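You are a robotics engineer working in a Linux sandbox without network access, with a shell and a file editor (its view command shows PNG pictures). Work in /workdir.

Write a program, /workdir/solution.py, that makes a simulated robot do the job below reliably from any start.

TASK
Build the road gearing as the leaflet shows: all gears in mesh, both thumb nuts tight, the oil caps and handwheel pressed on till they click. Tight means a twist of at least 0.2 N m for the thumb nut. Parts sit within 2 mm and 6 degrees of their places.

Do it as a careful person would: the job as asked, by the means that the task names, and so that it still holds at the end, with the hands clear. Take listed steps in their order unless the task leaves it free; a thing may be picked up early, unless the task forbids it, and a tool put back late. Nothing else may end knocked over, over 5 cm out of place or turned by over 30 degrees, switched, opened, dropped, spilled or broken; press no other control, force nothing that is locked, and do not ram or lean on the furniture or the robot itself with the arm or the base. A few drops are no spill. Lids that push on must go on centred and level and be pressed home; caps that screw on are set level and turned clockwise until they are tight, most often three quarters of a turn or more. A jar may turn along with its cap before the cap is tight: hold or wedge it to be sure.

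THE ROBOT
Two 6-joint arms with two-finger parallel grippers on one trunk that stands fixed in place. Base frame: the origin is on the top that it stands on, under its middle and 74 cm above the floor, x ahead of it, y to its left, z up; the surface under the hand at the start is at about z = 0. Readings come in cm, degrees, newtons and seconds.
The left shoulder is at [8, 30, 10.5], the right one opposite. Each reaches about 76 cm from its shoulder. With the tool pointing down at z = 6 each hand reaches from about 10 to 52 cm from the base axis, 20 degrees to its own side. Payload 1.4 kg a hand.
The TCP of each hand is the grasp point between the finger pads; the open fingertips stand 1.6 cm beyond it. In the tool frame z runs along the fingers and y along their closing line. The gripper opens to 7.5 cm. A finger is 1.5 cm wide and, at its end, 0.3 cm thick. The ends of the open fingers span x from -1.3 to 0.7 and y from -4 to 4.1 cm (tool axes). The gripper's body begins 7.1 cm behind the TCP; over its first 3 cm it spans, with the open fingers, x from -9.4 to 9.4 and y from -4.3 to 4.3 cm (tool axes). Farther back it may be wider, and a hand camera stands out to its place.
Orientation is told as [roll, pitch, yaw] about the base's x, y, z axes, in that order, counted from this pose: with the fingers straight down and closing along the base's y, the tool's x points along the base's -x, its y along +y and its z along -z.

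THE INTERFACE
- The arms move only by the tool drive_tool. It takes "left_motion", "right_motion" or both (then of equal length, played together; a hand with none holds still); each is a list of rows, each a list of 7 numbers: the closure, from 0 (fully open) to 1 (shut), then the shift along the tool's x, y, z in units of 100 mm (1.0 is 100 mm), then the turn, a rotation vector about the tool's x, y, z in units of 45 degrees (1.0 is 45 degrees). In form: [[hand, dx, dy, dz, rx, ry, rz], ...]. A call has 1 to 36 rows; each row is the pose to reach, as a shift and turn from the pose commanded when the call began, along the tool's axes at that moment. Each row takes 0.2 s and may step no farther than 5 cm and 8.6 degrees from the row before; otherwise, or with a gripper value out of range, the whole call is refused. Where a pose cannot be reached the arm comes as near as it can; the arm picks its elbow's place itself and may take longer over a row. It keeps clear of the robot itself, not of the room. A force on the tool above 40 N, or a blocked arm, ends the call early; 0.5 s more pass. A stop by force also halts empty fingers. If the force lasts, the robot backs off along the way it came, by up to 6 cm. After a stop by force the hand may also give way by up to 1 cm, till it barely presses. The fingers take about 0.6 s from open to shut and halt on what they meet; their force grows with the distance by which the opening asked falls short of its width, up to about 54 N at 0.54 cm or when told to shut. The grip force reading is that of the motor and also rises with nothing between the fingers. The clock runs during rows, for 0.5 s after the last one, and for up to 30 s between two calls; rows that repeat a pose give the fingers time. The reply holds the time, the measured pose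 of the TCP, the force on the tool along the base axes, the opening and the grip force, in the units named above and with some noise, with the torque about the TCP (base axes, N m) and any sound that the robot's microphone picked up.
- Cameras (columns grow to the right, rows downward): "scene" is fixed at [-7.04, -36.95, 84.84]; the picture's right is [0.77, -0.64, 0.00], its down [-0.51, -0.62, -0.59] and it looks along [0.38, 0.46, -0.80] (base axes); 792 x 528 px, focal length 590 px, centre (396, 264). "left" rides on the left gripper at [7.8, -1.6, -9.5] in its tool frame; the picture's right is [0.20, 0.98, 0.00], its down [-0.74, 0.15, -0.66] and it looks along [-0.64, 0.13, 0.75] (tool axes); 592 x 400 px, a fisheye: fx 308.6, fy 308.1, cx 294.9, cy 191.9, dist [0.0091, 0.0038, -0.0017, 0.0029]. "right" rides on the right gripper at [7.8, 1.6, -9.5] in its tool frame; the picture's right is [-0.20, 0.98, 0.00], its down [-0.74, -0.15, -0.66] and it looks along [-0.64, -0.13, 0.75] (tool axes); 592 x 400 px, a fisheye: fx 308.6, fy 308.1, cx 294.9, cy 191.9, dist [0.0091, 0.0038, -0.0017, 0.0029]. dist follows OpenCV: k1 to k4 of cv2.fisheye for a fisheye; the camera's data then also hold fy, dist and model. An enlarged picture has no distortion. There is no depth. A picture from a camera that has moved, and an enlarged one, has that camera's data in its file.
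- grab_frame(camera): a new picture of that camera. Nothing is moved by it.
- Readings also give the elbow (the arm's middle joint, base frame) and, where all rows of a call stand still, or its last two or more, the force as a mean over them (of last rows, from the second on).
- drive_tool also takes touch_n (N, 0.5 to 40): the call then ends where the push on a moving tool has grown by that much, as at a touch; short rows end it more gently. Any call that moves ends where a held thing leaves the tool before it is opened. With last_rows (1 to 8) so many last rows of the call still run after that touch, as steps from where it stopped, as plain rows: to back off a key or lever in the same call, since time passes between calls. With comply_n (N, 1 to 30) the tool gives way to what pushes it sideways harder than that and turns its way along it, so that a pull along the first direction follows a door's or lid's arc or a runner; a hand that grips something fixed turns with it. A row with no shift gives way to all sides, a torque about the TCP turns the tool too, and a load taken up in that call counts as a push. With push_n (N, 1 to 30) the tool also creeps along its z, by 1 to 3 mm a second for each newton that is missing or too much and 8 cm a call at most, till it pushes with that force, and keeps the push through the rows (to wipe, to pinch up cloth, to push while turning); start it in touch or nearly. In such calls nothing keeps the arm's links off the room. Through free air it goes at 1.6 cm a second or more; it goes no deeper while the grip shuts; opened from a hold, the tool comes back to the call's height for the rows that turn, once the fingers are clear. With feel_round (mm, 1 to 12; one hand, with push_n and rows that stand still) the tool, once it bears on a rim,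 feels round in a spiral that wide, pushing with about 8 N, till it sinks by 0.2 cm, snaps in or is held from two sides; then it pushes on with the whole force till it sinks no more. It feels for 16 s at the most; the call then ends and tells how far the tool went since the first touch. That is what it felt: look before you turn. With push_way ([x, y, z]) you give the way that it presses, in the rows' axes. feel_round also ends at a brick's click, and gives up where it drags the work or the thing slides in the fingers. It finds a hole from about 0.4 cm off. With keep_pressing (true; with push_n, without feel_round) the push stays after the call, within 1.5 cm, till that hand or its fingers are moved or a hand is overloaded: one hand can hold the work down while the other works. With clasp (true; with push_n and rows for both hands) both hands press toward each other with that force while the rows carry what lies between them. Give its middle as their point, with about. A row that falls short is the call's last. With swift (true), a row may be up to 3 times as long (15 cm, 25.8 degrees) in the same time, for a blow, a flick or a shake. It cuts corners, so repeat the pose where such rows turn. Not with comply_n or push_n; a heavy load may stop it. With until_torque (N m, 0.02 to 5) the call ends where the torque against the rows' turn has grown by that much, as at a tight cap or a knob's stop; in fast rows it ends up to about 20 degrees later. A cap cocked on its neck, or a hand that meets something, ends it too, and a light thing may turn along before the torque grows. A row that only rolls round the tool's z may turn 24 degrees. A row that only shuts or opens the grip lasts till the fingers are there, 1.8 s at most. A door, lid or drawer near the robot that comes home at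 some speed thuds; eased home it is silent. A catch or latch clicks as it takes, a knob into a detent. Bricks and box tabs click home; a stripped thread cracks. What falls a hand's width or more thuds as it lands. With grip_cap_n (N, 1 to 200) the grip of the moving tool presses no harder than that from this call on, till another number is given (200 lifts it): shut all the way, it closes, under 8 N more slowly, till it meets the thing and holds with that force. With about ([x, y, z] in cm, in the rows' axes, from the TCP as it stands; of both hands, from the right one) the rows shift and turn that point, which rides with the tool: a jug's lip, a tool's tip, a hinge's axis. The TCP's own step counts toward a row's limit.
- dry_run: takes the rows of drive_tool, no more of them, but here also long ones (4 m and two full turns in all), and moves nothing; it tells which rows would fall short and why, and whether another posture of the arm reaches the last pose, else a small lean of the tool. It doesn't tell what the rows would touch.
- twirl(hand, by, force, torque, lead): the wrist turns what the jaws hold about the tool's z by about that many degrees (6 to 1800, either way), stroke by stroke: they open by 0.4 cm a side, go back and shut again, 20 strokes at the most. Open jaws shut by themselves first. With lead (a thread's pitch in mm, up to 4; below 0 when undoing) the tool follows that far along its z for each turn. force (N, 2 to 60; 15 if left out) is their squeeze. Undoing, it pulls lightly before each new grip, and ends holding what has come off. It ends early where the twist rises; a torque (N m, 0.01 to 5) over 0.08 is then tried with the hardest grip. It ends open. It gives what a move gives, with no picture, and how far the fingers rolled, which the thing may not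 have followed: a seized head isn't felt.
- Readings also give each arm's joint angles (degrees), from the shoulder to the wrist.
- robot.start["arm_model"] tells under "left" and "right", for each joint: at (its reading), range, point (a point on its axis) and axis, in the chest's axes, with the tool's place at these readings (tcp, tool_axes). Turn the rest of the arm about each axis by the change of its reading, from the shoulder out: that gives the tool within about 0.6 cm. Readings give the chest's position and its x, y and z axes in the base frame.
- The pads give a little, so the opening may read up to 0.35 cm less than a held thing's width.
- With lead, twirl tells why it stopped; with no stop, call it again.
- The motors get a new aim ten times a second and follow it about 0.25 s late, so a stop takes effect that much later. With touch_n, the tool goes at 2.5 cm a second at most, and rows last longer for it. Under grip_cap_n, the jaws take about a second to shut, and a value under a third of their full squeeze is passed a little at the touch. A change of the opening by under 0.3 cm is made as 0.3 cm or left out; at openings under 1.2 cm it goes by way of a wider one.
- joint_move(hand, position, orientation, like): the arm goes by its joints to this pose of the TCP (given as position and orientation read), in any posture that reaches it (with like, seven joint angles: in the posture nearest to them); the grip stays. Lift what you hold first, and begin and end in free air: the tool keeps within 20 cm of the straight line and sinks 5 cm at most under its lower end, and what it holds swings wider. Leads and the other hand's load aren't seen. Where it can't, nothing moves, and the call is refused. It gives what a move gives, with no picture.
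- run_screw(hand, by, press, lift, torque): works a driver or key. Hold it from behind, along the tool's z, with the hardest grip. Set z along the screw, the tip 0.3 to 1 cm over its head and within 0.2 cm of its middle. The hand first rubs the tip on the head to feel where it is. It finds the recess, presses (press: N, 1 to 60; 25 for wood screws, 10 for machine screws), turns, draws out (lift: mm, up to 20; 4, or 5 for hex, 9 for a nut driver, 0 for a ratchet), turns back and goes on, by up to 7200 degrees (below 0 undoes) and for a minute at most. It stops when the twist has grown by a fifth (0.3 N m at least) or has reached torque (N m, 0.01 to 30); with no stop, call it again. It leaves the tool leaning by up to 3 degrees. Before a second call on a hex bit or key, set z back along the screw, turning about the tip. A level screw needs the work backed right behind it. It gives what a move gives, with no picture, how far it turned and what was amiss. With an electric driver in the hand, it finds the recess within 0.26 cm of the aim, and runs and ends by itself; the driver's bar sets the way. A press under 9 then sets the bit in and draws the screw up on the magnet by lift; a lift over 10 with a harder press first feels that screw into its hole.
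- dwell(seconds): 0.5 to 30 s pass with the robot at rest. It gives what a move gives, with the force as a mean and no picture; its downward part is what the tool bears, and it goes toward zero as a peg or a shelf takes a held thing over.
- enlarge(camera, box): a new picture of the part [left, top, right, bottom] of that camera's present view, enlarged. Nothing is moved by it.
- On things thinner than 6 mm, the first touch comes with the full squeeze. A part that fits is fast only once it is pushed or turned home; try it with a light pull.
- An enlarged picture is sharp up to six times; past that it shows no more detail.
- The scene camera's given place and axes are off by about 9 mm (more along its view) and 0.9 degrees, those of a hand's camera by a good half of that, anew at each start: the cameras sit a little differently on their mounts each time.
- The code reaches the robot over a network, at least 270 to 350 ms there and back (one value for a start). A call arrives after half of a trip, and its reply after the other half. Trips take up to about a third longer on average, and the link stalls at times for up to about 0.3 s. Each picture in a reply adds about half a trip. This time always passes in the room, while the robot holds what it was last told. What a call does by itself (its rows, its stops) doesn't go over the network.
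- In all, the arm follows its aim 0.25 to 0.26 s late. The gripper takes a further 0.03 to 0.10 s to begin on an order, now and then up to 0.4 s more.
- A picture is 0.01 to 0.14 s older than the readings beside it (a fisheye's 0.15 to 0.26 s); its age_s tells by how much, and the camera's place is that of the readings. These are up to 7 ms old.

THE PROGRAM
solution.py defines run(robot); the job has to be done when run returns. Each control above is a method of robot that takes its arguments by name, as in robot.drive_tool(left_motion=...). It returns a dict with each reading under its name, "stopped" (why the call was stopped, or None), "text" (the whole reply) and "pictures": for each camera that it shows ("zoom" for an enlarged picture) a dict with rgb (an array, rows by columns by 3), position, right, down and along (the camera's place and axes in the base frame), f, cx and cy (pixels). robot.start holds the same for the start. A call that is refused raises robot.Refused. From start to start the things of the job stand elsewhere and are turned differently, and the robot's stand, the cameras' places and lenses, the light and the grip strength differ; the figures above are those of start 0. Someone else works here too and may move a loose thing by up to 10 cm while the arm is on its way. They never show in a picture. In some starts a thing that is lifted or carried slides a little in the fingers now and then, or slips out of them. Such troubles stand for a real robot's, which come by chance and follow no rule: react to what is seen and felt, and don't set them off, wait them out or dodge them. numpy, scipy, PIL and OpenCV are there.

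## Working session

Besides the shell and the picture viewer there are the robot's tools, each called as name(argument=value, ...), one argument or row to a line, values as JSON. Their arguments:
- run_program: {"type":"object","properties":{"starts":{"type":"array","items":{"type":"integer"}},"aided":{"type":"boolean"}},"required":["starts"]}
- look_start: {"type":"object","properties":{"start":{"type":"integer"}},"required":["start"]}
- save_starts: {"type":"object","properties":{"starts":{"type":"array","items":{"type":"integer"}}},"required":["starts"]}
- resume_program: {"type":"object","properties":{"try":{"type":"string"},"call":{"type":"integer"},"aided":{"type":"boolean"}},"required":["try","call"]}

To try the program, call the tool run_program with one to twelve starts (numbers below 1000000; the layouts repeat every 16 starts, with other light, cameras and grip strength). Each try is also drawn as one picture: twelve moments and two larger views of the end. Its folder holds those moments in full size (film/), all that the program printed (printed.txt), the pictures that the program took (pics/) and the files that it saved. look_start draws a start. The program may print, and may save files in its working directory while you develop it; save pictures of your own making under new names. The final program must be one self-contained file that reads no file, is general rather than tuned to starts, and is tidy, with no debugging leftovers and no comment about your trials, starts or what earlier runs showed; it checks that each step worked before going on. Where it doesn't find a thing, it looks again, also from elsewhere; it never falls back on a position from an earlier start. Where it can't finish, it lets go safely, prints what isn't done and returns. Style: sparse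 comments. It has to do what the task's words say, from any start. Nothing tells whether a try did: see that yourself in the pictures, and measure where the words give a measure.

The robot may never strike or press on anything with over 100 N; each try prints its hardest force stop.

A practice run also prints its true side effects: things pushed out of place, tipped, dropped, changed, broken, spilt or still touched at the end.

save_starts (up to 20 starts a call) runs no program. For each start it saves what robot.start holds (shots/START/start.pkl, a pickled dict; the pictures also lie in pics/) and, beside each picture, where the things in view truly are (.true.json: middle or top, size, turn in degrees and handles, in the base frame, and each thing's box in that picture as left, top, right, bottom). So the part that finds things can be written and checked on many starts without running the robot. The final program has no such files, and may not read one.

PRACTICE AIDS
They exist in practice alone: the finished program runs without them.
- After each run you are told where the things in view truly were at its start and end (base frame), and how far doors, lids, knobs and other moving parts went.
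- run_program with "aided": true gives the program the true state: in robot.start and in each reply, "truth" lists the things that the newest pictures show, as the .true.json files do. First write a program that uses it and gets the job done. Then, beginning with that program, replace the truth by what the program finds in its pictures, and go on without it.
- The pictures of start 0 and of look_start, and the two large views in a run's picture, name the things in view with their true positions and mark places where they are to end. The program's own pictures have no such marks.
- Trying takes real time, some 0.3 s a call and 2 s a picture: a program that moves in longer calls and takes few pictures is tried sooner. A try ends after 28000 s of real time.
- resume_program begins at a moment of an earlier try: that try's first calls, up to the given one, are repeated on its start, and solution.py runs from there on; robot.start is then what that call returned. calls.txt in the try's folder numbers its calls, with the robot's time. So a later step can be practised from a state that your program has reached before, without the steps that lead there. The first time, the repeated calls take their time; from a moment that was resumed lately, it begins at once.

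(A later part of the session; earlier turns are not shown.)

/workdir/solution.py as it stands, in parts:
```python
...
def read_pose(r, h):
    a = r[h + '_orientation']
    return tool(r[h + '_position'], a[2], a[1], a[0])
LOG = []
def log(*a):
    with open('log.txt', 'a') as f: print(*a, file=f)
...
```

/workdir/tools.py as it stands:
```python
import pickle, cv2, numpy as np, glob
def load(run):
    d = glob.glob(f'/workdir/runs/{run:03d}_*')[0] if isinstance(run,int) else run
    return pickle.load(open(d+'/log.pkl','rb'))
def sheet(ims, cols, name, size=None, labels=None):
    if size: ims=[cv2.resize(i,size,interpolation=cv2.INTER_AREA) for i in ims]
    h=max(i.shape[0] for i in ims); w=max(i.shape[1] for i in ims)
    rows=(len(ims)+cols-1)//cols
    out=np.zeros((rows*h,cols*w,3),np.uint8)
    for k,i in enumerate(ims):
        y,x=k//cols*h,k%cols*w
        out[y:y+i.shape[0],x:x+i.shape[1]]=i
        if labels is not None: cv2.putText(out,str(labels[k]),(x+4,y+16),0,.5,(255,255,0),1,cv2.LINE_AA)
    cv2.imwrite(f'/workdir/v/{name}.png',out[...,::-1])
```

```bash
cd /workdir
cat > src/10_math.py <<'EOF'
"""Builds the road gearing of the leaflet with two arms and their hand cameras.

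Lengths are in cm. The world frame lies on the table under the middle of the bed plate,
with y along the row of bushes toward the pinion end.
"""
import itertools
from dataclasses import dataclass, field

import cv2
import numpy as np
from scipy.ndimage import gaussian_filter1d
from scipy.spatial.transform import Rotation

cv2.setNumThreads(1)
EX, EY, EZ = np.eye(3)
DOWN = np.diag([-1.0, 1.0, -1.0])
DEG = np.pi / 180


class Trouble(Exception):
    """A step did not work."""


# ---------------------------------------------------------------- geometry

def norm(v):
    return np.linalg.norm(v, axis=-1)


def unit(v):
    v = np.asarray(v, float)
    return v / np.maximum(norm(v), 1e-12)[..., None]


def rot(v):
    v = np.asarray(v, float)
    if v.ndim == 1:
        return cv2.Rodrigues(v)[0]
    return Rotation.from_rotvec(v.reshape(-1, 3)).as_matrix().reshape(v.shape + (3,))


def spin(axis, angle):
    return rot(np.multiply.outer(angle, axis))


def rotvec(R):
    return Rotation.from_matrix(R).as_rotvec()


def pose(R=np.eye(3), p=(0, 0, 0)):
    R, p = np.asarray(R, float), np.asarray(p, float)
    T = np.zeros(np.broadcast_shapes(R.shape[:-2], p.shape[:-1]) + (4, 4))
    T[..., :3, :3], T[..., :3, 3], T[..., 3, 3] = R, p, 1
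    return T


def inv(T):
    R = np.swapaxes(T[..., :3, :3], -1, -2)
    return pose(R, -(R @ T[..., :3, 3:])[..., 0])


def apply(T, X):
    X = np.asarray(X, float)
    if X.ndim == 1:
        return T[..., :3, :3] @ X + T[..., :3, 3]
    return X @ np.swapaxes(T[..., :3, :3], -1, -2) + T[..., None, :3, 3]


def twist(d):
    d = np.asarray(d, float)
    return pose(rot(d[..., 3:]), d[..., :3])


def untwist(T):
    return np.concatenate([T[..., :3, 3], rotvec(T[..., :3, :3])], -1)


def shifted(T, v):
    return pose(p=v) @ T


def turned(T, about, axis, angle):
    return pose(p=about) @ pose(spin(axis, angle)) @ pose(p=-np.asarray(about, float)) @ T


def aligning(a, b):
    c = np.cross(a, b)
    s = norm(c)
    if s < 1e-9:
        return np.eye(3) if np.dot(a, b) > 0 else spin(unit(np.cross(a, [0.6, 0.8, 0.0])), np.pi)
    return rot(c / s * np.arctan2(s, np.dot(a, b)))


def angle_between(a, b):
    return np.arccos(np.clip(np.dot(unit(a), unit(b)), -1, 1))


def wrap(a, period=2 * np.pi):
    return (a + period / 2) % period - period / 2


def heading(v):
    return np.arctan2(v[..., 1], v[..., 0])


def ring(a):
    return np.stack([np.cos(a), np.sin(a), np.zeros_like(a)], -1)


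def around(n):
    return np.arange(n) * (2 * np.pi / n)


def grid(*axes):
    return np.stack(np.meshgrid(*axes, indexing='ij'), -1).reshape(-1, len(axes))


def tool_pose(p, yaw, pitch=0.0):
    """Fingers down, then pitched about their closing line (below 0: the camera goes lower)."""
    return pose(spin(EZ, yaw) @ spin(EY, pitch) @ DOWN, p)


EOF
cat > src/20_kin.py <<'EOF'
# ---------------------------------------------------------------- kinematics

UPPER, FORE, BEND, WRIST, SHOULDER = 26.4, 25.224, 13.76 * DEG, 7.4, 2.0
TCP = np.array([4.4, 0.0, 16.63])


def joints_to_pose(q):
    """Tool pose in the frame of the arm's first joint."""
    q0, q1, q2, q3, q4, q5 = np.moveaxis(np.asarray(q, float), -1, 0)
    a, b = q1 + q2 - BEND, q1 + q2 + q3
    r = SHOULDER + UPPER * np.sin(q1) + FORE * np.sin(a) + WRIST * np.sin(b)
    z = UPPER * np.cos(q1) + FORE * np.cos(a) + WRIST * np.cos(b)
    R = spin(EZ, q0) @ spin(EY, b - np.pi) @ spin(EX, q4) @ spin(EZ, q5) @ DOWN
    return pose(R, np.stack([r * np.cos(q0), r * np.sin(q0), z], -1) + R @ TCP)


def pose_to_joints(T):
    W = T[..., :3, 3] - T[..., :3, :3] @ TCP
    q0 = heading(W)
    R = spin(EZ, -q0) @ T[..., :3, :3] @ DOWN
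    b = np.arctan2(R[..., 0, 2], R[..., 2, 2])
    q4 = -np.arcsin(np.clip(R[..., 1, 2], -1, 1))
    q5 = np.arctan2(R[..., 1, 0], R[..., 1, 1])
    r, z = norm(W[..., :2]) - SHOULDER + WRIST * np.sin(b), W[..., 2] + WRIST * np.cos(b)
    c = (r * r + z * z - UPPER ** 2 - FORE ** 2) / (2 * UPPER * FORE)
    e = np.arccos(np.where(np.abs(c) < 1, c, np.nan))
    q1 = np.arctan2(r, z) - np.arctan2(FORE * np.sin(e), UPPER + FORE * np.cos(e))
    return np.stack([q0, q1, e + BEND, b + np.pi - q1 - e - BEND, q4, q5], -1)


EOF
cat > src/30_view.py <<'EOF'
# ---------------------------------------------------------------- pictures

class View:
    """A picture with its lens model; T is the camera's pose in the world."""

    def __init__(self, pic):
        self.img = np.asarray(pic['rgb'], np.float32)
        self.h, self.w = self.img.shape[:2]
        u, _, vt = np.linalg.svd(np.array([pic['right'], pic['down'], pic['along']], float).T)
        self.read = self.T = pose(u @ vt, pic['position'])
        self.f = np.array([pic['f'], pic.get('fy', pic['f'])], float)
        self.k = np.array(pic['dist'], float) if pic.get('model') == 'fisheye' else None
        self.c = np.array([pic['cx'], pic['cy']], float) - 0.5
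        self.hidden = np.zeros((self.h, self.w), np.uint8)
        self.tensors = {}

    def pixels(self, P):
        if self.k is None:
            return self.c + self.f * P[..., :2] / np.maximum(P[..., 2:], 0.3)
        r = np.maximum(norm(P[..., :2]), 1e-9)
        a = np.arctan2(r, P[..., 2])
        s, k = np.minimum(a * a, 1.7), self.k
        d = a * (1 + s * (k[0] + s * (k[1] + s * (k[2] + s * k[3]))))
        return self.c + self.f * P[..., :2] * (d / r)[..., None]

    def project(self, X):
        return self.pixels(apply(inv(self.T), X))

    def rays(self, uv):
        q = (np.asarray(uv, float) - self.c) / self.f
        if self.k is None:
            return unit(np.concatenate([q, np.ones_like(q[..., :1])], -1)) @ self.T[:3, :3].T
        d = np.maximum(norm(q), 1e-9)
        a, k = d, self.k
        for _ in range(5):
            s = a * a
            a = d / (1 + s * (k[0] + s * (k[1] + s * (k[2] + s * k[3]))))
        return np.concatenate([q * (np.sin(a) / d)[..., None], np.cos(a)[..., None]], -1) @ self.T[:3, :3].T

    def on_plane(self, uv, z):
        d = self.rays(uv)
        return self.T[:3, 3] + d * ((z - self.T[2, 3]) / np.minimum(d[..., 2:], -1e-3))

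    def scale(self, X):
        """Pixels per cm at X."""
        P = apply(inv(self.T), X)
        return self.f[0] / (norm(P) if self.k is not None else max(P[2], 1.0))

    def sample(self, uv, img=None):
        img = self.img if img is None else img
        flat = np.asarray(uv, np.float32).reshape(-1, 2)
        padded = np.concatenate([flat, np.zeros((-len(flat) % 512 + 512, 2), np.float32)]).reshape(-1, 512, 2)
        out = cv2.remap(img, padded, None, cv2.INTER_LINEAR, borderMode=cv2.BORDER_REPLICATE)
        return out.reshape((-1,) + img.shape[2:])[:len(flat)].reshape(np.shape(uv)[:-1] + img.shape[2:])

    def inside(self, uv, margin=2):
        return np.all((uv > margin) & (uv < np.array([self.w, self.h]) - 1 - margin), -1)

    def shows(self, uv, margin=2):
        return self.inside(uv, margin) & (self.sample(uv, self.hidden) == 0)

    def paint(self, mask, X, grow=0, value=1):
        """Marks the convex hull of the world points X."""
        P = apply(inv(self.T), X)
        P = P[P[:, 2] > 0.5]
        if len(P) > 2:
            hull = cv2.convexHull(np.clip(self.pixels(P), -4000, 4000).round().astype(np.int32))
            cv2.fillConvexPoly(mask, hull, value)
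            if grow >= 1:
                cv2.polylines(mask, [hull], True, value, int(2 * grow))

    def tensor(self, sigma):
        """Colour edge strength and direction as a doubled-angle vector."""
        sigma = 0.7 * 1.4 ** round(np.log(max(sigma, 0.7) / 0.7) / np.log(1.4))
        if sigma not in self.tensors:
            img = cv2.GaussianBlur(np.sqrt(self.img + 8), (0, 0), sigma)
            gx, gy = (cv2.Sobel(img, cv2.CV_32F, *d, scale=sigma / 8) for d in ((1, 0), (0, 1)))
            t = np.stack([(gx * gx - gy * gy).sum(2), 2 * (gx * gy).sum(2)], 2)
            m = np.sqrt(norm(t))[..., None] + 1e-6
            self.tensors[sigma] = t / (m * (m + EDGE_LEVEL)) * (self.hidden == 0)[..., None]
        return self.tensors[sigma]


EDGE_LEVEL = 0.25


@dataclass
class Contour:
    """Points on a body's edges, their tangents, and (if known) the colour mix that falls across each."""
    X: np.ndarray
    D: np.ndarray
    mix: np.ndarray = None
    check: object = None


def image_normals(view, M, c):
    uv = view.pixels(apply(M, c.X))
    t = unit(view.pixels(apply(M, c.X + 0.01 * c.D)) - uv)
    return uv, np.stack([-t[:, 1], t[:, 0]], 1)


def trace(view, uv, n, reach, mix=None):
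    """Offset along n and strength of the best edge near each point."""
    step = 0.5 if reach < 10 else 1.0
    s = np.arange(-np.ceil(reach) - 3, np.ceil(reach) + 3.01, step)
    line, t = uv[:, None] + s[None, :, None] * n[:, None], n[:, None, ::-1] * [1, -1]
    colours = sum(view.sample(line + k * t) for k in (-1.2, 0, 1.2)) / 3
    slope = gaussian_filter1d(colours, max(0.9, reach / 8) / step, axis=1, order=1) / step
    g = norm(slope) if mix is None else -(slope * mix[:, None]).sum(2)
    peak = np.zeros_like(g, bool)
    peak[:, 1:-1] = (g[:, 1:-1] >= g[:, :-2]) & (g[:, 1:-1] >= g[:, 2:]) & (np.abs(s[1:-1]) <= reach)
    merit = np.where(peak, np.maximum(g, 0) ** (0.6 if mix is None else 1) * np.exp(-0.7 * (s / reach) ** 2), 0)
    i, k = np.clip(merit.argmax(1), 1, len(s) - 2), np.arange(len(g))
    a, b, c = g[k, i - 1], g[k, i], g[k, i + 1]
    sub = np.clip(0.5 * (a - c) / np.minimum(a - 2 * b + c, -1e-9), -1, 1)
    return s[i] + sub * step, np.where(merit[k, i] > 0, b, 0)


@dataclass
class Fit:
    T: np.ndarray
    cov: np.ndarray
    support: float
    count: int


def refine(view, T, frame, cov, contour, reaches, prior=None, noise=1.0):
    """Moves the body at world pose T till its edges meet the picture's; cov is of a twist in frame."""
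    C, F = inv(view.T) @ frame, inv(frame) @ (T if prior is None else prior)
    d, info = untwist(inv(frame) @ T @ inv(F)), np.linalg.inv(cov)
    H, support, count = info, 0.0, 0
    for reach in reaches:
        M = C @ twist(d) @ F
        c = contour(view.T @ M)
        uv, n = image_normals(view, M, c)
        seen = view.shows(uv, reach / 2 + 2)
        if seen.sum() < 6:
            return Fit(T, cov, 0.0, 0)
        X, uv, n = c.X[seen], uv[seen], n[seen]
        offset, strength = trace(view, uv, n, reach, None if c.mix is None else c.mix[seen])
        found = uv + offset[:, None] * n
        weight = np.clip((strength - 1.0) / (strength + 3.0), 0, 1) * view.shows(found)
        if c.check:
            weight = weight * c.check(view, found, n, seen)
        width = max(0.22 * reach, 0.4)
        for _ in range(4):
            steps = d + np.vstack([np.zeros(6), 1e-4 * np.eye(6)])
            e = ((view.pixels(apply(C @ twist(steps) @ F, X)) - found) * n).sum(-1)
            J, e = (e[1:] - e[0]).T / 1e-4, e[0]
            w = weight / (1 + (e / width) ** 2) ** 1.5 / max(noise, width) ** 2
            H = J.T @ (J * w[:, None]) + info
            d = d - np.linalg.solve(H, J.T @ (w * e) + info @ d)
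        good = (weight > 0.2) & (np.abs(e) < max(0.45 * reach, 0.8))
        support, count = good.mean(), good.sum()
    return Fit(frame @ twist(d) @ F, np.linalg.inv(H), support, count)


def edge_scores(view, poses, c, sigma):
    """How well the contour lies on edges, for each of the similar world poses."""
    M = inv(view.T) @ poses
    _, n = image_normals(view, M[len(M) // 2], c)
    uv = view.pixels(apply(M, c.X))
    doubled = np.stack([n[:, 0] ** 2 - n[:, 1] ** 2, 2 * n[:, 0] * n[:, 1]], 1)
    value = (view.sample(uv, view.tensor(sigma)) * doubled).sum(-1)
    seen = view.shows(uv)
    return (value * seen).sum(1) / (seen.sum(1) + 0.15 * len(n) + 1)


EOF
cat > src/40_bed.py <<'EOF'
# ---------------------------------------------------------------- the bed

PLATE = np.array([4.585, 14.95, 2.3])
BUSH_Y = 0.495 + 5.1 * np.array([1.5, 0.5, -0.5, -1.5])
BUSH_TOP = PLATE[2] + 0.99
BOLTS = grid([-3.587, 3.587], [-13.95, 13.95], [PLATE[2] + 0.39])


def redness(c):
    return (c[..., 0] - c[..., 1]) / (c.sum(-1) + 30)


def bed_contour(view, fine=True):
    def contour(T):
        X, N = [], []
        for normal, n in ((EX, 70), (-EX, 70), (EY, 26), (-EY, 26)):
            along = np.abs(normal[[1, 0, 2]])
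            X.append((normal + EZ + np.linspace(-0.96, 0.96, n)[:, None] * along) * PLATE)
            N.append(np.tile(normal, (n, 1)))
        rim = sum(map(len, X))
        if fine:
            for centres, r, n in ((grid([0], BUSH_Y, [BUSH_TOP]), 1.185, 28), (BOLTS, 0.528, 18)):
                X += [c + r * ring(around(n)) for c in centres]
                N += [ring(around(n))] * len(centres)
        X, N = np.concatenate(X), np.concatenate(N)
        c = Contour(X, np.cross(EZ, N))
        M = inv(view.T) @ T
        uv, n = image_normals(view, M, c)
        side = ((view.pixels(apply(M, X - 0.45 * EZ)) - uv) * n).sum(1)
        plate = np.arange(len(X)) < rim
        mix = np.where(plate[:, None], np.where((side[:, None] > 0) & fine, EX, EX - 1.3 * EY), EY)
        keep = ~plate | (side < 0.2) | (side > 1.5) | (not fine)
        plate = plate[keep]

        def check(v, found, normal, seen):
            inner, outer = v.sample(found - 2.5 * normal), v.sample(found + 2.5 * normal)
            return np.where(plate[seen], (redness(inner) > 0.15) & (redness(v.sample(found - 6 * normal)) > 0.15)
                            & (outer[:, 0] > 1.05 * outer[:, 2]), redness(outer) > 0.1)
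        return Contour(X[keep], c.D[keep], mix[keep], check)
    return contour


def sight_bed(view, cov, reaches):
    """Corrects view.T by the bed plate; cov is of a twist in the camera's frame."""
    start, T = view.T, np.eye(4)
    coarse = [r for r in reaches if r > 8]
    if coarse:
        T = refine(view, T, start, cov, bed_contour(view, False), coarse).T
    fit = refine(view, T, start, cov, bed_contour(view), reaches[len(coarse):], prior=np.eye(4), noise=0.7)
    fit.T = inv(fit.T) @ start
    return fit


EOF
cat > dev.py <<'EOF'
import glob as _g, pickle, time
for _f in sorted(_g.glob('/workdir/src/[0-9]*.py')): exec(compile(open(_f).read(),_f,'exec'))
from tools import *
np.set_printoptions(precision=2, suppress=True, linewidth=170)
def read_pose(r,h):
    a=np.radians(r[h+'_orientation']); return pose(spin(EZ,a[2])@spin(EY,a[1])@spin(EX,a[0])@DOWN,r[h+'_position'])
def overlay(v, items, z=1):
    im=np.ascontiguousarray(np.clip(v.img,0,255).astype(np.uint8))
    if z!=1: im=cv2.resize(im,None,fx=z,fy=z,interpolation=cv2.INTER_CUBIC)
    for k,X in enumerate(items):
        col=[(0,255,255),(255,0,255),(0,255,0),(255,255,0)][k%4]
        for u in v.project(X):
            if abs(u).max()<5000: cv2.circle(im,tuple(int(x) for x in ((u+.5)*z-.5)*8),7,col,-1,cv2.LINE_AA,3)
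    return im
EOF
./py - <<'EOF'
from dev import *
rng=np.random.default_rng(0); q=rng.uniform([-2,-.5,.5,0,-1.4,-2],[2,1,2.5,1.4,1.4,2],(2000,6)); 
d=np.abs(pose_to_joints(joints_to_pose(q))-q).max(1); print((d<1e-6).mean())
for s,y0 in ((0,9.4),(5,4.4)):
  out=[];t=time.time()
  for e in load(f'runs/007_start{s}'):
    if e[0]=='pic':
        v=View(e[3])
        if e[2]=='full':
            v.T=shifted(v.read,[-25.5,-y0,0]); f=sight_bed(v,np.diag([2,2,2,.1,.1,.1])**2,[40,25,14,7,4,2.5,2]); v.T=f.T; last=v
            out.append((f.count,round(f.support,2)))
        else:
            v.T=last.T; f=sight_bed(v,np.diag([1e-4,1e-4,1e-4,.01,.01,1e-5])**2,[5,3,2]); print('zoom',f.count,untwist(inv(v.T)@f.T)[3:5]*308,end='; ')
  print(time.time()-t,' '.join(f'{a}/{b}' for a,b in out))
EOF
```

```text
0.988
zoom 207 [ 0.23 -0.14]; zoom 176 [ 0.22 -0.12]; zoom 200 [ 0.02 -0.09]; zoom 258 [ 0.3 -0.2]; zoom 242 [ 0.13 -0.31]; zoom 214 [ 0.22 -0.23]; zoom 249 [ 0.17 -0.22]; zoom 298 [ 0.28 -0.31]; zoom 194 [ 0.28 -0.32]; zoom 214 [ 0.35 -0.38]; zoom 244 [ 0.14 -0.24]; zoom 220 [-0.25  0.41]; 1.203273057937622 137/0.45 320/0.85 234/0.82 142/0.44 317/0.84 312/0.83 293/0.92 221/0.93 296/0.86 338/0.9 335/0.89 311/0.93 346/0.92 319/0.89 349/0.93 204/0.74 298/0.79 334/0.89 278/0.87 248/0.87 324/0.86 328/0.87 336/0.89 271/0.89 223/0.9 282/0.84 290/0.84 331/0.88 285/0.93 258/0.79 303/0.94 316/0.9 242/0.87 179/0.86 326/0.9 223/0.8 155/0.43 276/0.91 188/0.5 328/0.9 269/0.93 316/0.89 330/0.91 329/0.91 311/0.83 238/0.87 252/0.82 262/0.86 300/0.8 244/0.8 235/0.89 316/0.92 277/0.91 294/0.88 229/0.89 296/0.85 279/0.91 333/0.89 334/0.89 322/0.86
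zoom 186 [ 0.1  -0.21]; zoom 178 [ 0.27 -0.16]; zoom 198 [ 0.27 -0.19]; zoom 159 [ 0.21 -0.16]; zoom 232 [ 0.17 -0.3 ]; zoom 129 [ 0.34 -0.3 ]; zoom 165 [ 0.3  -0.43]; zoom 338 [ 0.31 -0.27]; zoom 318 [ 0.36 -0.18]; zoom 245 [0.13 0.06]; zoom 269 [ 0.17 -0.13]; zoom 241 [ 0.34 -0.06]; 1.3930752277374268 227/0.74 317/0.88 217/0.79 130/0.42 238/0.73 305/0.81 281/0.88 217/0.9 283/0.85 333/0.89 225/0.91 330/0.88 299/0.91 327/0.87 293/0.85 307/0.93 181/0.69 264/0.83 331/0.88 273/0.87 244/0.8 307/0.82 318/0.85 305/0.82 233/0.9 260/0.82 311/0.83 281/0.92 314/0.84 241/0.64 337/0.9 281/0.87 237/0.96 291/0.92 152/0.5 206/0.7 128/0.34 345/0.92 150/0.4 306/0.88 226/0.91 296/0.89 73/0.19 290/0.91 311/0.83 323/0.86 225/0.84 184/0.66 116/0.45 264/0.94 99/0.38 91/0.36 259/0.76 253/0.91 281/0.92 308/0.82 237/0.9 272/0.84 97/0.33 291/0.85
```

```bash
cd /workdir; ./py - <<'EOF'
from dev import *
for s in (0,4,5,7):
  for h in ('left','right'):
    root=pose(p=[6,30 if h=='left' else -30,10.5])
    M=[e for e in load(f'runs/007_start{s}') if e[0]=='move' and e[1]==h][1:]
    qc=np.array([pose_to_joints(inv(root)@e[2]) for e in M]); qr=np.array([pose_to_joints(inv(root)@read_pose(e[3],h)) for e in M])
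    lag=(qr-qc)[1:]/DEG; d=np.sign(np.diff(qc,axis=0)); big=np.abs(np.diff(qc,axis=0))>3*DEG
    o=[]
    for j in range(6):
        A=np.c_[np.ones(big[:,j].sum()),d[big[:,j],j]]; x=np.linalg.lstsq(A,lag[big[:,j],j],rcond=None)[0]
        o.append(f'{x[0]:5.2f}{x[1]:6.2f}({(lag[big[:,j],j]-A@x).std():.2f})')
    print(s,h[0],' | '.join(o))
EOF
grep -c . runs/007_start0/calls.txt; sed -n 1,12p runs/007_start0/calls.txt
```

```text
0 l -0.11 -0.22(0.22) |  0.07 -0.17(0.14) | -0.06 -0.20(0.14) |  0.02 -0.18(0.11) |  0.00 -0.24(0.18) |  0.13 -0.26(0.22)
0 r  0.05 -0.17(0.10) | -0.07 -0.29(0.21) |  0.19 -0.31(0.37) | -0.11 -0.21(0.22) | -0.08 -0.29(0.14) | -0.04 -0.19(0.14)
4 l -0.02 -0.10(0.18) | -0.06 -0.22(0.14) |  0.12 -0.27(0.23) | -0.02 -0.27(0.19) |  0.05 -0.22(0.13) | -0.03 -0.20(0.20)
4 r -0.04 -0.17(0.21) |  0.01 -0.17(0.19) |  0.03 -0.17(0.21) | -0.03 -0.16(0.14) | -0.02 -0.27(0.13) |  0.05 -0.15(0.22)
5 l -0.13 -0.15(0.21) |  0.07 -0.20(0.21) | -0.03 -0.23(0.19) |  0.03 -0.15(0.18) |  0.10 -0.27(0.12) |  0.13 -0.20(0.28)
5 r  0.00 -0.12(0.18) | -0.11 -0.21(0.16) |  0.09 -0.28(0.23) | -0.08 -0.19(0.21) | -0.02 -0.23(0.13) | -0.01 -0.23(0.20)
7 l -0.09 -0.13(0.23) |  0.21 -0.20(0.28) | -0.24 -0.21(0.32) |  0.07 -0.17(0.20) | -0.01 -0.20(0.16) |  0.13 -0.28(0.22)
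7 r -0.04 -0.04(0.26) |  0.04 -0.31(0.22) | -0.00 -0.30(0.34) | -0.00 -0.19(0.27) | -0.03 -0.29(0.11) |  0.02 -0.14(0.29)
145
1 1.7 s drive_tool
2 3.8 s drive_tool
3 5.7 s drive_tool
4 7.8 s drive_tool
5 12.7 s drive_tool
6 15.2 s drive_tool
7 15.5 s grab_frame
8 20.6 s drive_tool
9 21.9 s drive_tool
10 22.2 s grab_frame
11 25.2 s drive_tool
12 25.6 s grab_frame
```

```bash
cd /workdir; cat > src/50_arm.py <<'EOF'
# ---------------------------------------------------------------- an arm

ERROR_SPREAD = np.array([0.01, 0.012, 0.025, 0.045, 0.045, 0.045] + [0.4] * 3 + [0.007] * 3 + [1.0] * 3)
MODEL_NOISE = np.diag([0.1] * 3 + [0.25 * DEG] * 3) ** 2
LAG = 0.2 * DEG
FULL_GAP = 7.5


class Arm:
    """One arm. Its poses are true ones in the world; error holds the joints' offsets, the camera's and the stand's."""

    def __init__(self, robot, name):
        self.robot, self.name, self.reply = robot, name, robot.start
        model = robot.start['arm_model'][name]
        self.root = pose(p=np.add([*model['point'][0][:2], model['point'][1][2]], [0, 0, robot.start['chest position'][2]]))
        span = np.array(model['range'], float)[[0, 1, 3, 4, 5, 6]] - np.array([0, 0, 0, 0, 90, 0])[:, None]
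        span *= np.sign([model['axis'][0][2], 1, 1, 1, 1, 1])[:, None]
        self.low, self.high = span.min(1) * DEG, span.max(1) * DEG
        self.first = View(robot.start['pictures'][name])
        self.lens = inv(self.reading()) @ self.first.read
        self.station = np.eye(4)
        self.error, self.spread = np.zeros(15), np.diag(ERROR_SPREAD ** 2)
        self.sightings, self.mount_seen = [], None
        self.fix = np.eye(4)
        self.command = self.reading()
        self.opening, self.squeeze = FULL_GAP, None

    def get(self, key):
        return np.array(self.reply[f'{self.name}_{key}'], float)

    def reading(self):
        roll, pitch, yaw = self.get('orientation') * DEG
        return pose(spin(EZ, yaw) @ spin(EY, pitch) @ spin(EX, roll) @ DOWN, self.get('position'))

    def read_joints(self, T):
        return pose_to_joints(inv(self.root) @ T)

    @property
    def q(self):
        return self.read_joints(self.reading())

    @property
    def gap(self):
        return float(self.get('finger_gap'))

    def base(self, error=None):
        return self.station @ self.root @ pose(p=(self.error if error is None else error)[12:])

    def mount(self, error=None):
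        return twist((self.error if error is None else error)[6:12]) @ self.lens

    def forward(self, q, error=None):
        return self.base(error) @ joints_to_pose(q + (self.error if error is None else error)[:6])

    def inverse(self, T):
        return pose_to_joints(inv(self.base()) @ T) - self.error[:6]

    def slack(self, q):
        return np.nan_to_num(np.minimum(q - self.low, self.high - q).min(-1), nan=-1.0)

    @property
    def T(self):
        return self.forward(self.q) @ self.fix

    def camera_misfit(self, error, q, T):
        return untwist(inv(T) @ self.forward(q, error) @ self.mount(error))

    def calibrate(self):
        q, T, root = (np.array(a) for a in zip(*self.sightings))

        def residuals(e):
            r = (root @ self.camera_misfit(e, q, T)[..., None])[..., 0]
            r = r / np.maximum(1, norm(r) / 4)[:, None] ** 0.5
            seen = [] if self.mount_seen is None else self.mount_seen[1] @ (e[6:12] - self.mount_seen[0])
            return np.concatenate([r.ravel(), e / ERROR_SPREAD, seen])
        for _ in range(3):
            r = residuals(self.error)
            J = np.stack([(residuals(self.error + 1e-5 * d) - r) / 1e-5 for d in np.eye(15)], 1)
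            self.spread = np.linalg.inv(J.T @ J)
            self.error = self.error - self.spread @ J.T @ r

    def camera_doubt(self, q):
        T = self.forward(q) @ self.mount()
        J = np.stack([self.camera_misfit(self.error + 1e-5 * d, q, T) / 1e-5 for d in np.eye(15)], 1)
        return J @ self.spread @ J.T + MODEL_NOISE

    def picture(self, box=None):
        if box is None:
            view = View(self.robot.grab_frame(camera=self.name)['pictures'][self.name])
        else:
            view = View(self.robot.enlarge(camera=self.name, box=[int(round(b)) for b in box])['pictures']['zoom'])
        view.q = self.read_joints(view.read @ inv(self.lens))
        view.T = self.forward(view.q) @ self.fix @ self.mount()
        return view

    def zoom(self, centre, radius):
        """An enlarged picture of a ball in the world, or None where it is out of view."""
        view = self.first
        view.T = self.T @ self.mount()
        size = np.array([view.w, view.h])
        uv, half = view.project(centre), np.clip(radius * view.scale(centre), 40, view.h / 2 - 1)
        if not view.inside(uv, 3):
            return None
        uv = np.clip(uv, half, size - half)
        return self.picture([*(uv - half), *(uv + half)])

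    def localise(self, view, learn=True):
        """Corrects the view and the arm's pose by the bed plate, if enough of it shows."""
        doubt = self.camera_doubt(view.q)
        vague = np.sqrt(np.trace(doubt[3:, 3:])) > 1.5 * DEG
        view.T = self.forward(view.q) @ self.mount()
        fit = sight_bed(view, 2 * doubt, [40, 25, 14, 7, 4, 2.5, 2] if vague else [12, 6, 3.5, 2.5, 2])
        if fit.count < (200 if vague else 50) or fit.support < (0.7 if vague else 0.35):
            view.T = self.forward(view.q) @ self.fix @ self.mount()
            return False
        if learn and fit.count > 140 and all(np.abs(view.q - s[0]).max() > 6 * DEG for s in self.sightings):
            self.sightings.append((view.q, fit.T, np.linalg.cholesky(np.linalg.inv(MODEL_NOISE + 4 * fit.cov)).T))
            self.calibrate()
        view.T = fit.T
        self.fix = inv(self.forward(view.q)) @ fit.T @ inv(self.mount())
        return True

    def drive(self, poses, **options):
        """Plays poses (as the robot reads them), one a row. Returns why it stopped, or None."""
        poses = list(poses)
        while poses:
            steps = untwist(inv(self.command) @ np.array(poses[:36]))
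            wide = np.flatnonzero(norm(steps[:, 3:]) > 165 * DEG)
            steps = steps[:wide[0]] if len(wide) else steps
            rows = [[1 - self.opening / FULL_GAP, *(s[:3] / 10), *(s[3:] / (45 * DEG))] for s in steps]
            if self.squeeze is not None:
                options['grip_cap_n'] = self.squeeze
            self.reply = self.robot.drive_tool(**{f'{self.name}_motion': [[float(x) for x in r] for r in rows]}, **options)
            self.command, poses = poses[len(rows) - 1], poses[len(rows):]
            if self.reply['stopped']:
                self.command = self.reading()
                return self.reply['stopped']
        return None

    def play(self, path, pace=3.5, rest=1, **options):
        """Follows a dense path of joint readings, easing in and out; pace is in cm a row."""
        poses = self.root @ joints_to_pose(path)
        hops = untwist(inv(poses[:-1]) @ poses[1:])
        effort = np.maximum(norm(hops[:, :3]) / pace, norm(hops[:, 3:]) / min(7.5 * DEG, pace * 4 * DEG))
        length = np.concatenate([[0], np.cumsum(effort + 1e-9)])
        n = int(np.ceil(length[-1])) + (2 if length[-1] > 1.5 else 0)
        speed = np.minimum(np.minimum(np.arange(1, n + 1), np.arange(n, 0, -1)) / 2, 1)
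        marks = np.cumsum(speed) / speed.sum() * length[-1]
        q = np.stack([np.interp(marks, length, path[:, j]) for j in range(6)], 1)
        poses = list(self.root @ joints_to_pose(q))
        return self.drive(poses + poses[-1:] * rest, **options)

    def travel(self, stops, pace=3.5):
        """Goes by joints through the given joint readings."""
        path = joint_path([self.read_joints(self.command), *stops])
        self.fix = np.eye(4)
        stopped = self.play(path, pace)
        if stopped:
            raise Trouble(f'the {self.name} arm was stopped: {stopped}')
        felt = self.root @ joints_to_pose(self.q + LAG * np.sign(path[-1] - path[-2]))
        self.command = self.command @ twist(0.4 * untwist(inv(self.command) @ felt))


def joint_path(stops, step=1.5 * DEG):
    path = [np.array(stops[:1])]
    for a, b in zip(stops, stops[1:]):
        path.append(np.linspace(a, b, int(np.abs(b - a).max() / step) + 2)[1:])
    return np.concatenate(path)


EOF
cat > exp/devlib.py <<'EOF'
import pickle, time
LOG = []
def log(*a):
    with open('log.txt', 'a') as f: print(*[np.round(x, 2).tolist() if isinstance(x, (np.ndarray, float)) else x for x in a], file=f)
def keep(tag, arm, v):
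    LOG.append(dict(tag=tag, h=arm.name, rgb=v.img.astype(np.uint8), f=v.f, c=v.c, k=v.k, T=v.T, read=v.read, q=v.q, gap=arm.gap, tool=arm.T, mount=arm.mount(), lens=arm.lens))
def save():
    pickle.dump(LOG, open('log.pkl', 'wb'))
EOF
cat >> dev.py <<'EOF'
def view_of(d):
    v=View.__new__(View); v.img=d['rgb'].astype(np.float32); v.h,v.w=v.img.shape[:2]; v.f,v.c,v.k,v.T,v.read,v.q=d['f'],d['c'],d['k'],d['T'],d['read'],d['q']
    v.hidden=np.zeros((v.h,v.w),np.uint8); v.tensors={}; v.d=d
    return v
EOF
cat > exp/e4.py <<'EOF'
def run(robot):
    L, R = Arm(robot, 'left'), Arm(robot, 'right')
    y0 = max(t['centre'][1] for t in robot.start['truth'] if t['name'] == 'pillar') + 21.9
    rng = np.random.default_rng(2)
    pts = np.array([[0, 0, 1.6], [0, 4, 1.6], [0, -4, 1.6], [9.5, 0, -9.5], [-9, 4, -7], [-9, -4, -7]])
    def safe(A, q):
        P = apply(A.forward(joint_path([A.q, q])), pts)
        return A.slack(q) > 3 * DEG and P[..., 2].min() > 11.5 and P[..., 0].max() < 23
    def park(A):
        s = 1 if A is L else -1
        A.travel([A.inverse(tool_pose([0.5, s * 42 - y0, 16], s * 30 * DEG, -10 * DEG))])
    for A in (L, R):
        A.station = pose(p=[-25.5, -y0, 0])
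        A.travel([A.inverse(tool_pose([6.5, (30 if A is L else -30) - y0, 14], 0, -5 * DEG))]); park(A)
    for A in (L, R):
        n = 0
        while n < 14:
            T = tool_pose([rng.uniform(-13, 8), rng.uniform(-22, 22), rng.uniform(13.5, 20)], rng.uniform(-np.pi, np.pi), rng.uniform(-35, 35) * DEG)
            q = A.inverse(T)
            if A.slack(q) < 3 * DEG or not safe(A, q): continue
            v = A.first; v.T = T @ A.mount()
            uv = v.project(grid([-4, 4], [-14, 0, 14], [2.3]))
            if not (v.inside(uv, 15) & (uv[:, 1] < 230)).sum() >= 5: continue
            A.travel([q]); n += 1
            v = A.picture(); ok = A.localise(v); keep('full', A, v)
            log(A.name, ok, untwist(A.fix) / [1, 1, 1, DEG, DEG, DEG], A.error[:6] / DEG, A.error[6:9], A.error[12:])
            if ok and n > 4:
                spots = [([0, 12.7, 8], 3.5), ([0, -12.7, 8], 3.5), ([0, 3, 3], 2.5), ([11, 9, 2], 5), ([11, -9, 2], 5), ([11, 0, 2], 5)]
                for t in robot.start['truth']:
                    if t['name'] != 'bearing bridge': spots.append((np.add(t['centre'], [-25.5, -y0, 0]), max(t['size']) * .65))
                spots.append(([17.2, -25.7, 3], 3.5))
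                good = [s for s in spots if v.inside(v.project(s[0]), 30) and v.project(s[0])[1] < 190 and norm(s[0] - v.T[:3, 3]) < 32]
                for i in rng.permutation(len(good))[:4]:
                    z = A.zoom(np.array(good[i][0], float), good[i][1]); keep(('zoom', good[i][0]), A, z)
        for gap in (7.5, 5, 2.5, 1.2, 0):
            A.opening = gap; A.drive([A.command] * 5)
            keep('fingers', A, A.picture()); keep('fingerz', A, A.picture([190, 60, 410, 280]))
        A.opening = 7.5
        park(A)
    R.travel([R.inverse(tool_pose([-2, -14, 14], 0, -3 * DEG))])
    for k, (p, yaw, pitch) in enumerate([([-1, 9, 16], -90, -45), ([-10, 6, 16], -60, -45), ([10, 8, 16], -115, -45)]):
        q = L.inverse(tool_pose(p, yaw * DEG, pitch * DEG))
        if L.slack(q) < 2 * DEG: log('skip', k); continue
        L.travel([q]); v = L.picture(); keep('side', L, v); LOG[-1]['other'] = R.T
        keep('sidez', L, L.zoom(apply(R.T, [-3, 0, -4]), 8)); LOG[-1]['other'] = R.T
    save()
EOF
cat > mk <<'EOF'
#!/bin/bash
cd /workdir; cat src/[0-9]*.py exp/devlib.py "$@" > solution.py; python3 -m py_compile solution.py
EOF
chmod +x mk; ./mk exp/e4.py
```

```text
(no output)
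```

run_program(
  starts=[0,3,8],
  aided=true,
)

```text
start 0: the program ran to its end; ended at 215 s after 163 calls; force stops 0; side effects: none; picture: runs/008_start0/film.png
truly, at the start (base frame, cm): stub axle middle [34.5, -11.8, 3.7], turned -90.0 degrees; stub axle middle [34.5, -16.0, 3.7], turned -90.0 degrees; stub axle middle [34.5, -20.2, 3.7], turned -90.0 degrees; pinion shaft middle [55.7, -19.8, 4.1], turned 64.0 degrees; short spacer middle [32.8, -2.9, 0.5], turned 36.0 degrees; tall spacer middle [40.0, 39.3, 1.0], turned -167.0 degrees; double gear middle [22.1, 37.8, 1.6], turned 169.0 degrees; double gear middle [33.8, 31.3, 1.6], turned -95.0 degrees; final drive gear middle [44.0, 24.8, 1.1], turned -85.0 degrees; bearing bridge middle [36.5, 9.4, 1.9], turned -90.0 degrees; pillar middle [28.5, -12.5, 4.6], turned -90.0 degrees; pillar middle [28.5, -19.5, 4.6], turned -90.0 degrees; thumb nut middle [45.6, 12.7, 0.7], turned 88.0 degrees; thumb nut middle [42.0, 2.5, 0.7], turned -104.0 degrees; oil cap middle [16.7, -10.7, 0.9], turned -137.0 degrees; oil cap middle [12.7, -21.2, 0.9], turned 28.0 degrees
truly, at the end (base frame, cm): stub axle middle [34.5, -11.8, 3.7], turned -90.0 degrees; stub axle middle [34.5, -16.0, 3.7], turned -90.0 degrees; stub axle middle [34.5, -20.2, 3.7], turned -90.0 degrees; pinion shaft middle [55.7, -19.8, 4.1], turned 64.0 degrees; short spacer middle [32.8, -2.9, 0.5], turned 36.0 degrees; tall spacer middle [40.0, 39.3, 1.0], turned -167.0 degrees; double gear middle [22.1, 37.8, 1.6], turned 169.0 degrees; double gear middle [33.8, 31.3, 1.6], turned -95.0 degrees; final drive gear middle [44.0, 24.8, 1.1], turned -85.0 degrees; bearing bridge middle [36.5, 9.4, 1.9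], turned -90.0 degrees; pillar middle [28.5, -12.5, 4.6], turned -90.0 degrees; pillar middle [28.5, -19.5, 4.6], turned -90.0 degrees; thumb nut middle [45.6, 12.7, 0.7], turned 88.0 degrees; thumb nut middle [42.0, 2.5, 0.7], turned -104.0 degrees; oil cap middle [16.7, -10.7, 0.9], turned -137.0 degrees; oil cap middle [12.7, -21.2, 0.9], turned 28.0 degrees

start 3: the program ran to its end; ended at 213 s after 165 calls; force stops 0; side effects: none; picture: runs/008_start3/film.png
truly, at the start (base frame, cm): stub axle middle [34.5, -11.8, 3.7], turned -90.0 degrees; stub axle middle [34.5, -16.0, 3.7], turned -90.0 degrees; stub axle middle [34.5, -20.2, 3.7], turned -90.0 degrees; pinion shaft middle [43.9, 9.8, 4.1], turned 146.0 degrees; short spacer middle [8.8, 11.2, 0.5], turned 35.0 degrees; tall spacer middle [24.3, 30.1, 1.0], turned 127.0 degrees; double gear middle [14.5, 39.1, 1.6], turned 175.0 degrees; double gear middle [41.4, 34.1, 1.6], turned -156.0 degrees; final drive gear middle [15.8, 21.0, 1.1], turned -41.0 degrees; bearing bridge middle [36.5, 9.4, 1.9], turned -90.0 degrees; pillar middle [28.5, -12.5, 4.6], turned -90.0 degrees; pillar middle [28.5, -19.5, 4.6], turned -90.0 degrees; thumb nut middle [49.7, -20.5, 0.7], turned 109.0 degrees; thumb nut middle [12.0, -1.6, 0.7], turned 132.0 degrees; oil cap middle [46.5, -2.4, 0.9], turned 166.0 degrees; oil cap middle [34.7, -28.8, 0.9], turned 101.0 degrees
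truly, at the end (base frame, cm): stub axle middle [34.5, -11.8, 3.7], turned -90.0 degrees; stub axle middle [34.5, -16.0, 3.7], turned -90.0 degrees; stub axle middle [34.5, -20.2, 3.7], turned -90.0 degrees; pinion shaft middle [43.9, 9.8, 4.1], turned 146.0 degrees; short spacer middle [8.8, 11.2, 0.5], turned 35.0 degrees; tall spacer middle [24.3, 30.1, 1.0], turned 127.0 degrees; double gear middle [14.5, 39.1, 1.6], turned 175.0 degrees; double gear middle [41.4, 34.1, 1.6], turned -156.0 degrees; final drive gear middle [15.8, 21.0, 1.1], turned -41.0 degrees; bearing bridge middle [36.5, 9.4, 1.9], turned -90.0 degrees; pillar middle [28.5, -12.5, 4.6], turned -90.0 degrees; pillar middle [28.5, -19.5, 4.6], turned -90.0 degrees; thumb nut middle [49.7, -20.5, 0.7], turned 109.0 degrees; thumb nut middle [12.0, -1.6, 0.7], turned 132.0 degrees; oil cap middle [46.5, -2.4, 0.9], turned 166.0 degrees; oil cap middle [34.7, -28.8, 0.9], turned 101.0 degrees

start 8: the program ran to its end; ended at 204 s after 159 calls; force stops 0; side effects: none; picture: runs/008_start8/film.png
truly, at the start (base frame, cm): stub axle middle [34.5, -11.8, 3.7], turned -90.0 degrees; stub axle middle [34.5, -16.0, 3.7], turned -90.0 degrees; stub axle middle [34.5, -20.2, 3.7], turned -90.0 degrees; pinion shaft middle [9.0, 3.7, 4.1], turned 133.0 degrees; short spacer middle [52.0, -14.7, 0.5], turned 30.0 degrees; tall spacer middle [26.9, 35.5, 1.0], turned 177.0 degrees; double gear middle [7.8, 13.9, 1.6], turned 30.0 degrees; double gear middle [40.3, 44.6, 1.6], turned 87.0 degrees; final drive gear middle [38.8, 29.5, 1.1], turned 163.0 degrees; bearing bridge middle [36.5, 9.4, 1.9], turned -90.0 degrees; pillar middle [28.5, -12.5, 4.6], turned -90.0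 degrees; pillar middle [28.5, -19.5, 4.6], turned -90.0 degrees; thumb nut middle [27.2, 30.3, 0.7], turned -69.0 degrees; thumb nut middle [47.6, -26.4, 0.7], turned 16.0 degrees; oil cap middle [33.4, -8.7, 0.9], turned -126.0 degrees; oil cap middle [43.1, -28.3, 0.9], turned -74.0 degrees
truly, at the end (base frame, cm): stub axle middle [34.5, -11.8, 3.7], turned -90.0 degrees; stub axle middle [34.5, -16.0, 3.7], turned -90.0 degrees; stub axle middle [34.5, -20.2, 3.7], turned -90.0 degrees; pinion shaft middle [9.0, 3.7, 4.1], turned 133.0 degrees; short spacer middle [52.0, -14.7, 0.5], turned 30.0 degrees; tall spacer middle [26.9, 35.5, 1.0], turned 177.0 degrees; double gear middle [7.8, 13.9, 1.6], turned 30.0 degrees; double gear middle [40.3, 44.6, 1.6], turned 87.0 degrees; final drive gear middle [38.8, 29.5, 1.1], turned 163.0 degrees; bearing bridge middle [36.5, 9.4, 1.9], turned -90.0 degrees; pillar middle [28.5, -12.5, 4.6], turned -90.0 degrees; pillar middle [28.5, -19.5, 4.6], turned -90.0 degrees; thumb nut middle [27.2, 30.3, 0.7], turned -69.0 degrees; thumb nut middle [47.6, -26.4, 0.7], turned 16.0 degrees; oil cap middle [33.4, -8.7, 0.9], turned -126.0 degrees; oil cap middle [43.1, -28.3, 0.9], turned -74.0 degrees
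```

```bash
cd /workdir; cat runs/008_start0/log.txt; tail -n 3 runs/008_start[38]/log.txt
```

```text
left True [-0.41, 0.33, -0.17, -0.51, -1.14, -1.35] [-0.26, 0.21, 0.89, 2.67, 1.56, -4.04] [-0.05, -0.05, 0.03] [0.09, -0.49, -0.06]
left True [0.35, -0.02, 0.21, -0.63, 0.59, 1.37] [-0.14, -0.18, 0.16, 2.08, 1.29, -1.44] [-0.15, 0.04, 0.08] [0.53, -0.2, -0.04]
left True [-0.04, -0.13, -0.03, 0.37, -0.22, -0.02] [-0.33, 0.24, 0.43, 2.47, 1.24, -2.87] [0.15, 0.06, 0.0] [0.47, -0.53, -0.07]
left True [-0.01, -0.1, -0.01, 0.13, -0.05, 0.16] [-0.29, 0.11, 0.4, 2.38, 1.36, -2.71] [0.3, -0.03, -0.05] [0.64, -0.59, -0.1]
left True [-0.02, -0.05, 0.01, 0.05, 0.35, -0.05] [-0.45, 0.02, 0.4, 2.45, 1.47, -2.52] [0.4, -0.38, -0.03] [0.95, -0.31, -0.09]
left True [-0.08, -0.01, -0.05, -0.16, -0.17, 0.18] [-0.5, 0.01, 0.28, 2.56, 1.41, -2.51] [0.39, -0.37, 0.02] [0.98, -0.31, -0.09]
left True [-0.12, -0.01, -0.06, 0.14, -0.33, -0.18] [-0.62, 0.08, -0.49, 3.25, 1.37, -2.35] [0.37, -0.41, -0.29] [1.15, -0.31, -0.67]
left True [-0.01, -0.09, -0.01, 0.13, -0.04, 0.04] [-0.61, 0.06, -0.5, 3.27, 1.35, -2.37] [0.38, -0.42, -0.31] [1.17, -0.32, -0.7]
left True [-0.0, -0.08, 0.07, 0.21, 0.39, -0.03] [-0.62, 0.06, -0.51, 3.3, 1.38, -2.35] [0.39, -0.46, -0.32] [1.21, -0.3, -0.72]
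left True [-0.06, -0.06, -0.11, 0.01, -0.02, 0.12] [-0.63, 0.06, -0.51, 3.31, 1.37, -2.35] [0.39, -0.47, -0.34] [1.23, -0.3, -0.73]
left True [0.02, 0.04, 0.07, -0.26, -0.02, -0.06] [-0.65, 0.05, -0.51, 3.34, 1.38, -2.33] [0.39, -0.46, -0.35] [1.24, -0.3, -0.75]
left True [0.01, -0.02, 0.07, 0.17, 0.25, -0.13] [-0.63, 0.06, -0.53, 3.35, 1.39, -2.33] [0.39, -0.47, -0.32] [1.24, -0.3, -0.73]
left True [0.05, 0.03, -0.06, 0.09, 0.18, 0.13] [-0.62, 0.03, -0.42, 3.25, 1.36, -2.36] [0.4, -0.46, -0.36] [1.24, -0.31, -0.72]
left True [0.01, 0.0, 0.03, -0.23, 0.06, 0.03] [-0.62, 0.03, -0.41, 3.24, 1.37, -2.35] [0.4, -0.46, -0.36] [1.23, -0.31, -0.72]
right True [0.03, -0.35, -0.68, 0.03, 0.33, -0.34] [-0.0, 0.31, 0.5, -1.39, -0.53, -0.52] [0.02, 0.08, 0.16] [0.03, 0.69, -0.88]
right True [-0.1, -0.01, 0.02, 0.28, 0.25, 0.21] [-0.07, 0.12, 0.29, -1.53, -0.03, -0.04] [-0.46, -0.19, 0.09] [-0.49, 0.06, -0.86]
right True [-0.12, 0.01, 0.01, 0.33, 0.24, -0.2] [-0.38, 0.2, -0.19, -1.42, 0.04, 0.36] [-0.48, -0.22, 0.31] [-0.8, 0.0, -0.79]
right True [-0.02, -0.02, -0.04, 0.23, 0.06, 0.07] [-0.47, 0.34, -0.26, -1.54, -0.01, 0.43] [-0.49, -0.23, 0.32] [-0.89, -0.06, -0.76]
right True [-0.09, 0.07, -0.05, 0.08, -0.04, -0.12] [-0.5, 0.34, -0.21, -1.59, 0.02, 0.48] [-0.5, -0.21, 0.3] [-0.9, -0.04, -0.74]
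right True [-0.11, 0.08, -0.04, 0.08, -0.18, -0.2] [-0.42, 0.31, -0.4, -1.35, 0.05, 0.42] [-0.52, -0.16, 0.28] [-0.8, -0.0, -0.83]
right True [0.08, -0.01, 0.0, 0.23, -0.09, -0.04] [-0.44, 0.29, -0.24, -1.48, 0.01, 0.44] [-0.51, -0.19, 0.28] [-0.84, 0.0, -0.77]
right True [0.09, -0.03, 0.06, 0.13, -0.31, 0.2] [-0.39, 0.34, -0.26, -1.5, -0.09, 0.39] [-0.5, -0.21, 0.32] [-0.88, -0.02, -0.73]
right True [-0.01, 0.12, -0.06, 0.12, 0.07, -0.03] [-0.39, 0.34, -0.28, -1.46, -0.1, 0.39] [-0.5, -0.2, 0.32] [-0.88, -0.01, -0.74]
right True [-0.04, 0.12, -0.01, 0.03, -0.02, -0.02] [-0.29, 0.25, -0.34, -1.31, -0.1, 0.31] [-0.51, -0.19, 0.27] [-0.81, 0.03, -0.84]
right True [0.08, -0.03, 0.04, 0.04, -0.26, 0.19] [-0.28, 0.27, -0.33, -1.33, -0.16, 0.28] [-0.5, -0.2, 0.29] [-0.83, 0.03, -0.82]
right True [-0.05, 0.08, -0.08, 0.09, -0.09, -0.07] [-0.28, 0.25, -0.32, -1.33, -0.15, 0.29] [-0.5, -0.19, 0.28] [-0.83, 0.04, -0.83]
right True [0.08, -0.01, 0.03, 0.08, -0.05, -0.04] [-0.29, 0.23, -0.27, -1.35, -0.16, 0.29] [-0.5, -0.2, 0.26] [-0.83, 0.05, -0.84]
right True [-0.05, 0.07, -0.06, -0.05, -0.08, -0.16] [-0.27, 0.23, -0.37, -1.25, -0.15, 0.29] [-0.51, -0.19, 0.26] [-0.82, 0.05, -0.88]
skip 2
==> runs/008_start3/log.txt <==
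right True [0.02, -0.09, 0.11, 0.08, 0.36, 0.12] [0.38, 0.2, 0.43, -2.18, -2.0, 4.89] [0.34, -0.3, -0.55] [-1.13, 0.42, -0.42]
right True [0.2, 0.06, 0.14, 0.21, 0.09, -0.2] [0.53, 0.45, -0.35, -1.62, -2.0, 4.76] [0.34, -0.31, -0.54] [-1.09, 0.32, -0.65]
skip 2

==> runs/008_start8/log.txt <==
right True [-0.13, -0.02, -0.05, 0.21, -0.05, -0.23] [-0.02, 0.38, -0.03, 2.82, -1.18, -2.04] [0.01, 0.31, -0.71] [0.87, -0.27, -0.69]
right True [0.09, 0.03, -0.01, 0.01, -0.26, 0.06] [-0.04, 0.36, -0.05, 2.84, -1.2, -2.03] [0.02, 0.31, -0.72] [0.85, -0.25, -0.72]
skip 2
```

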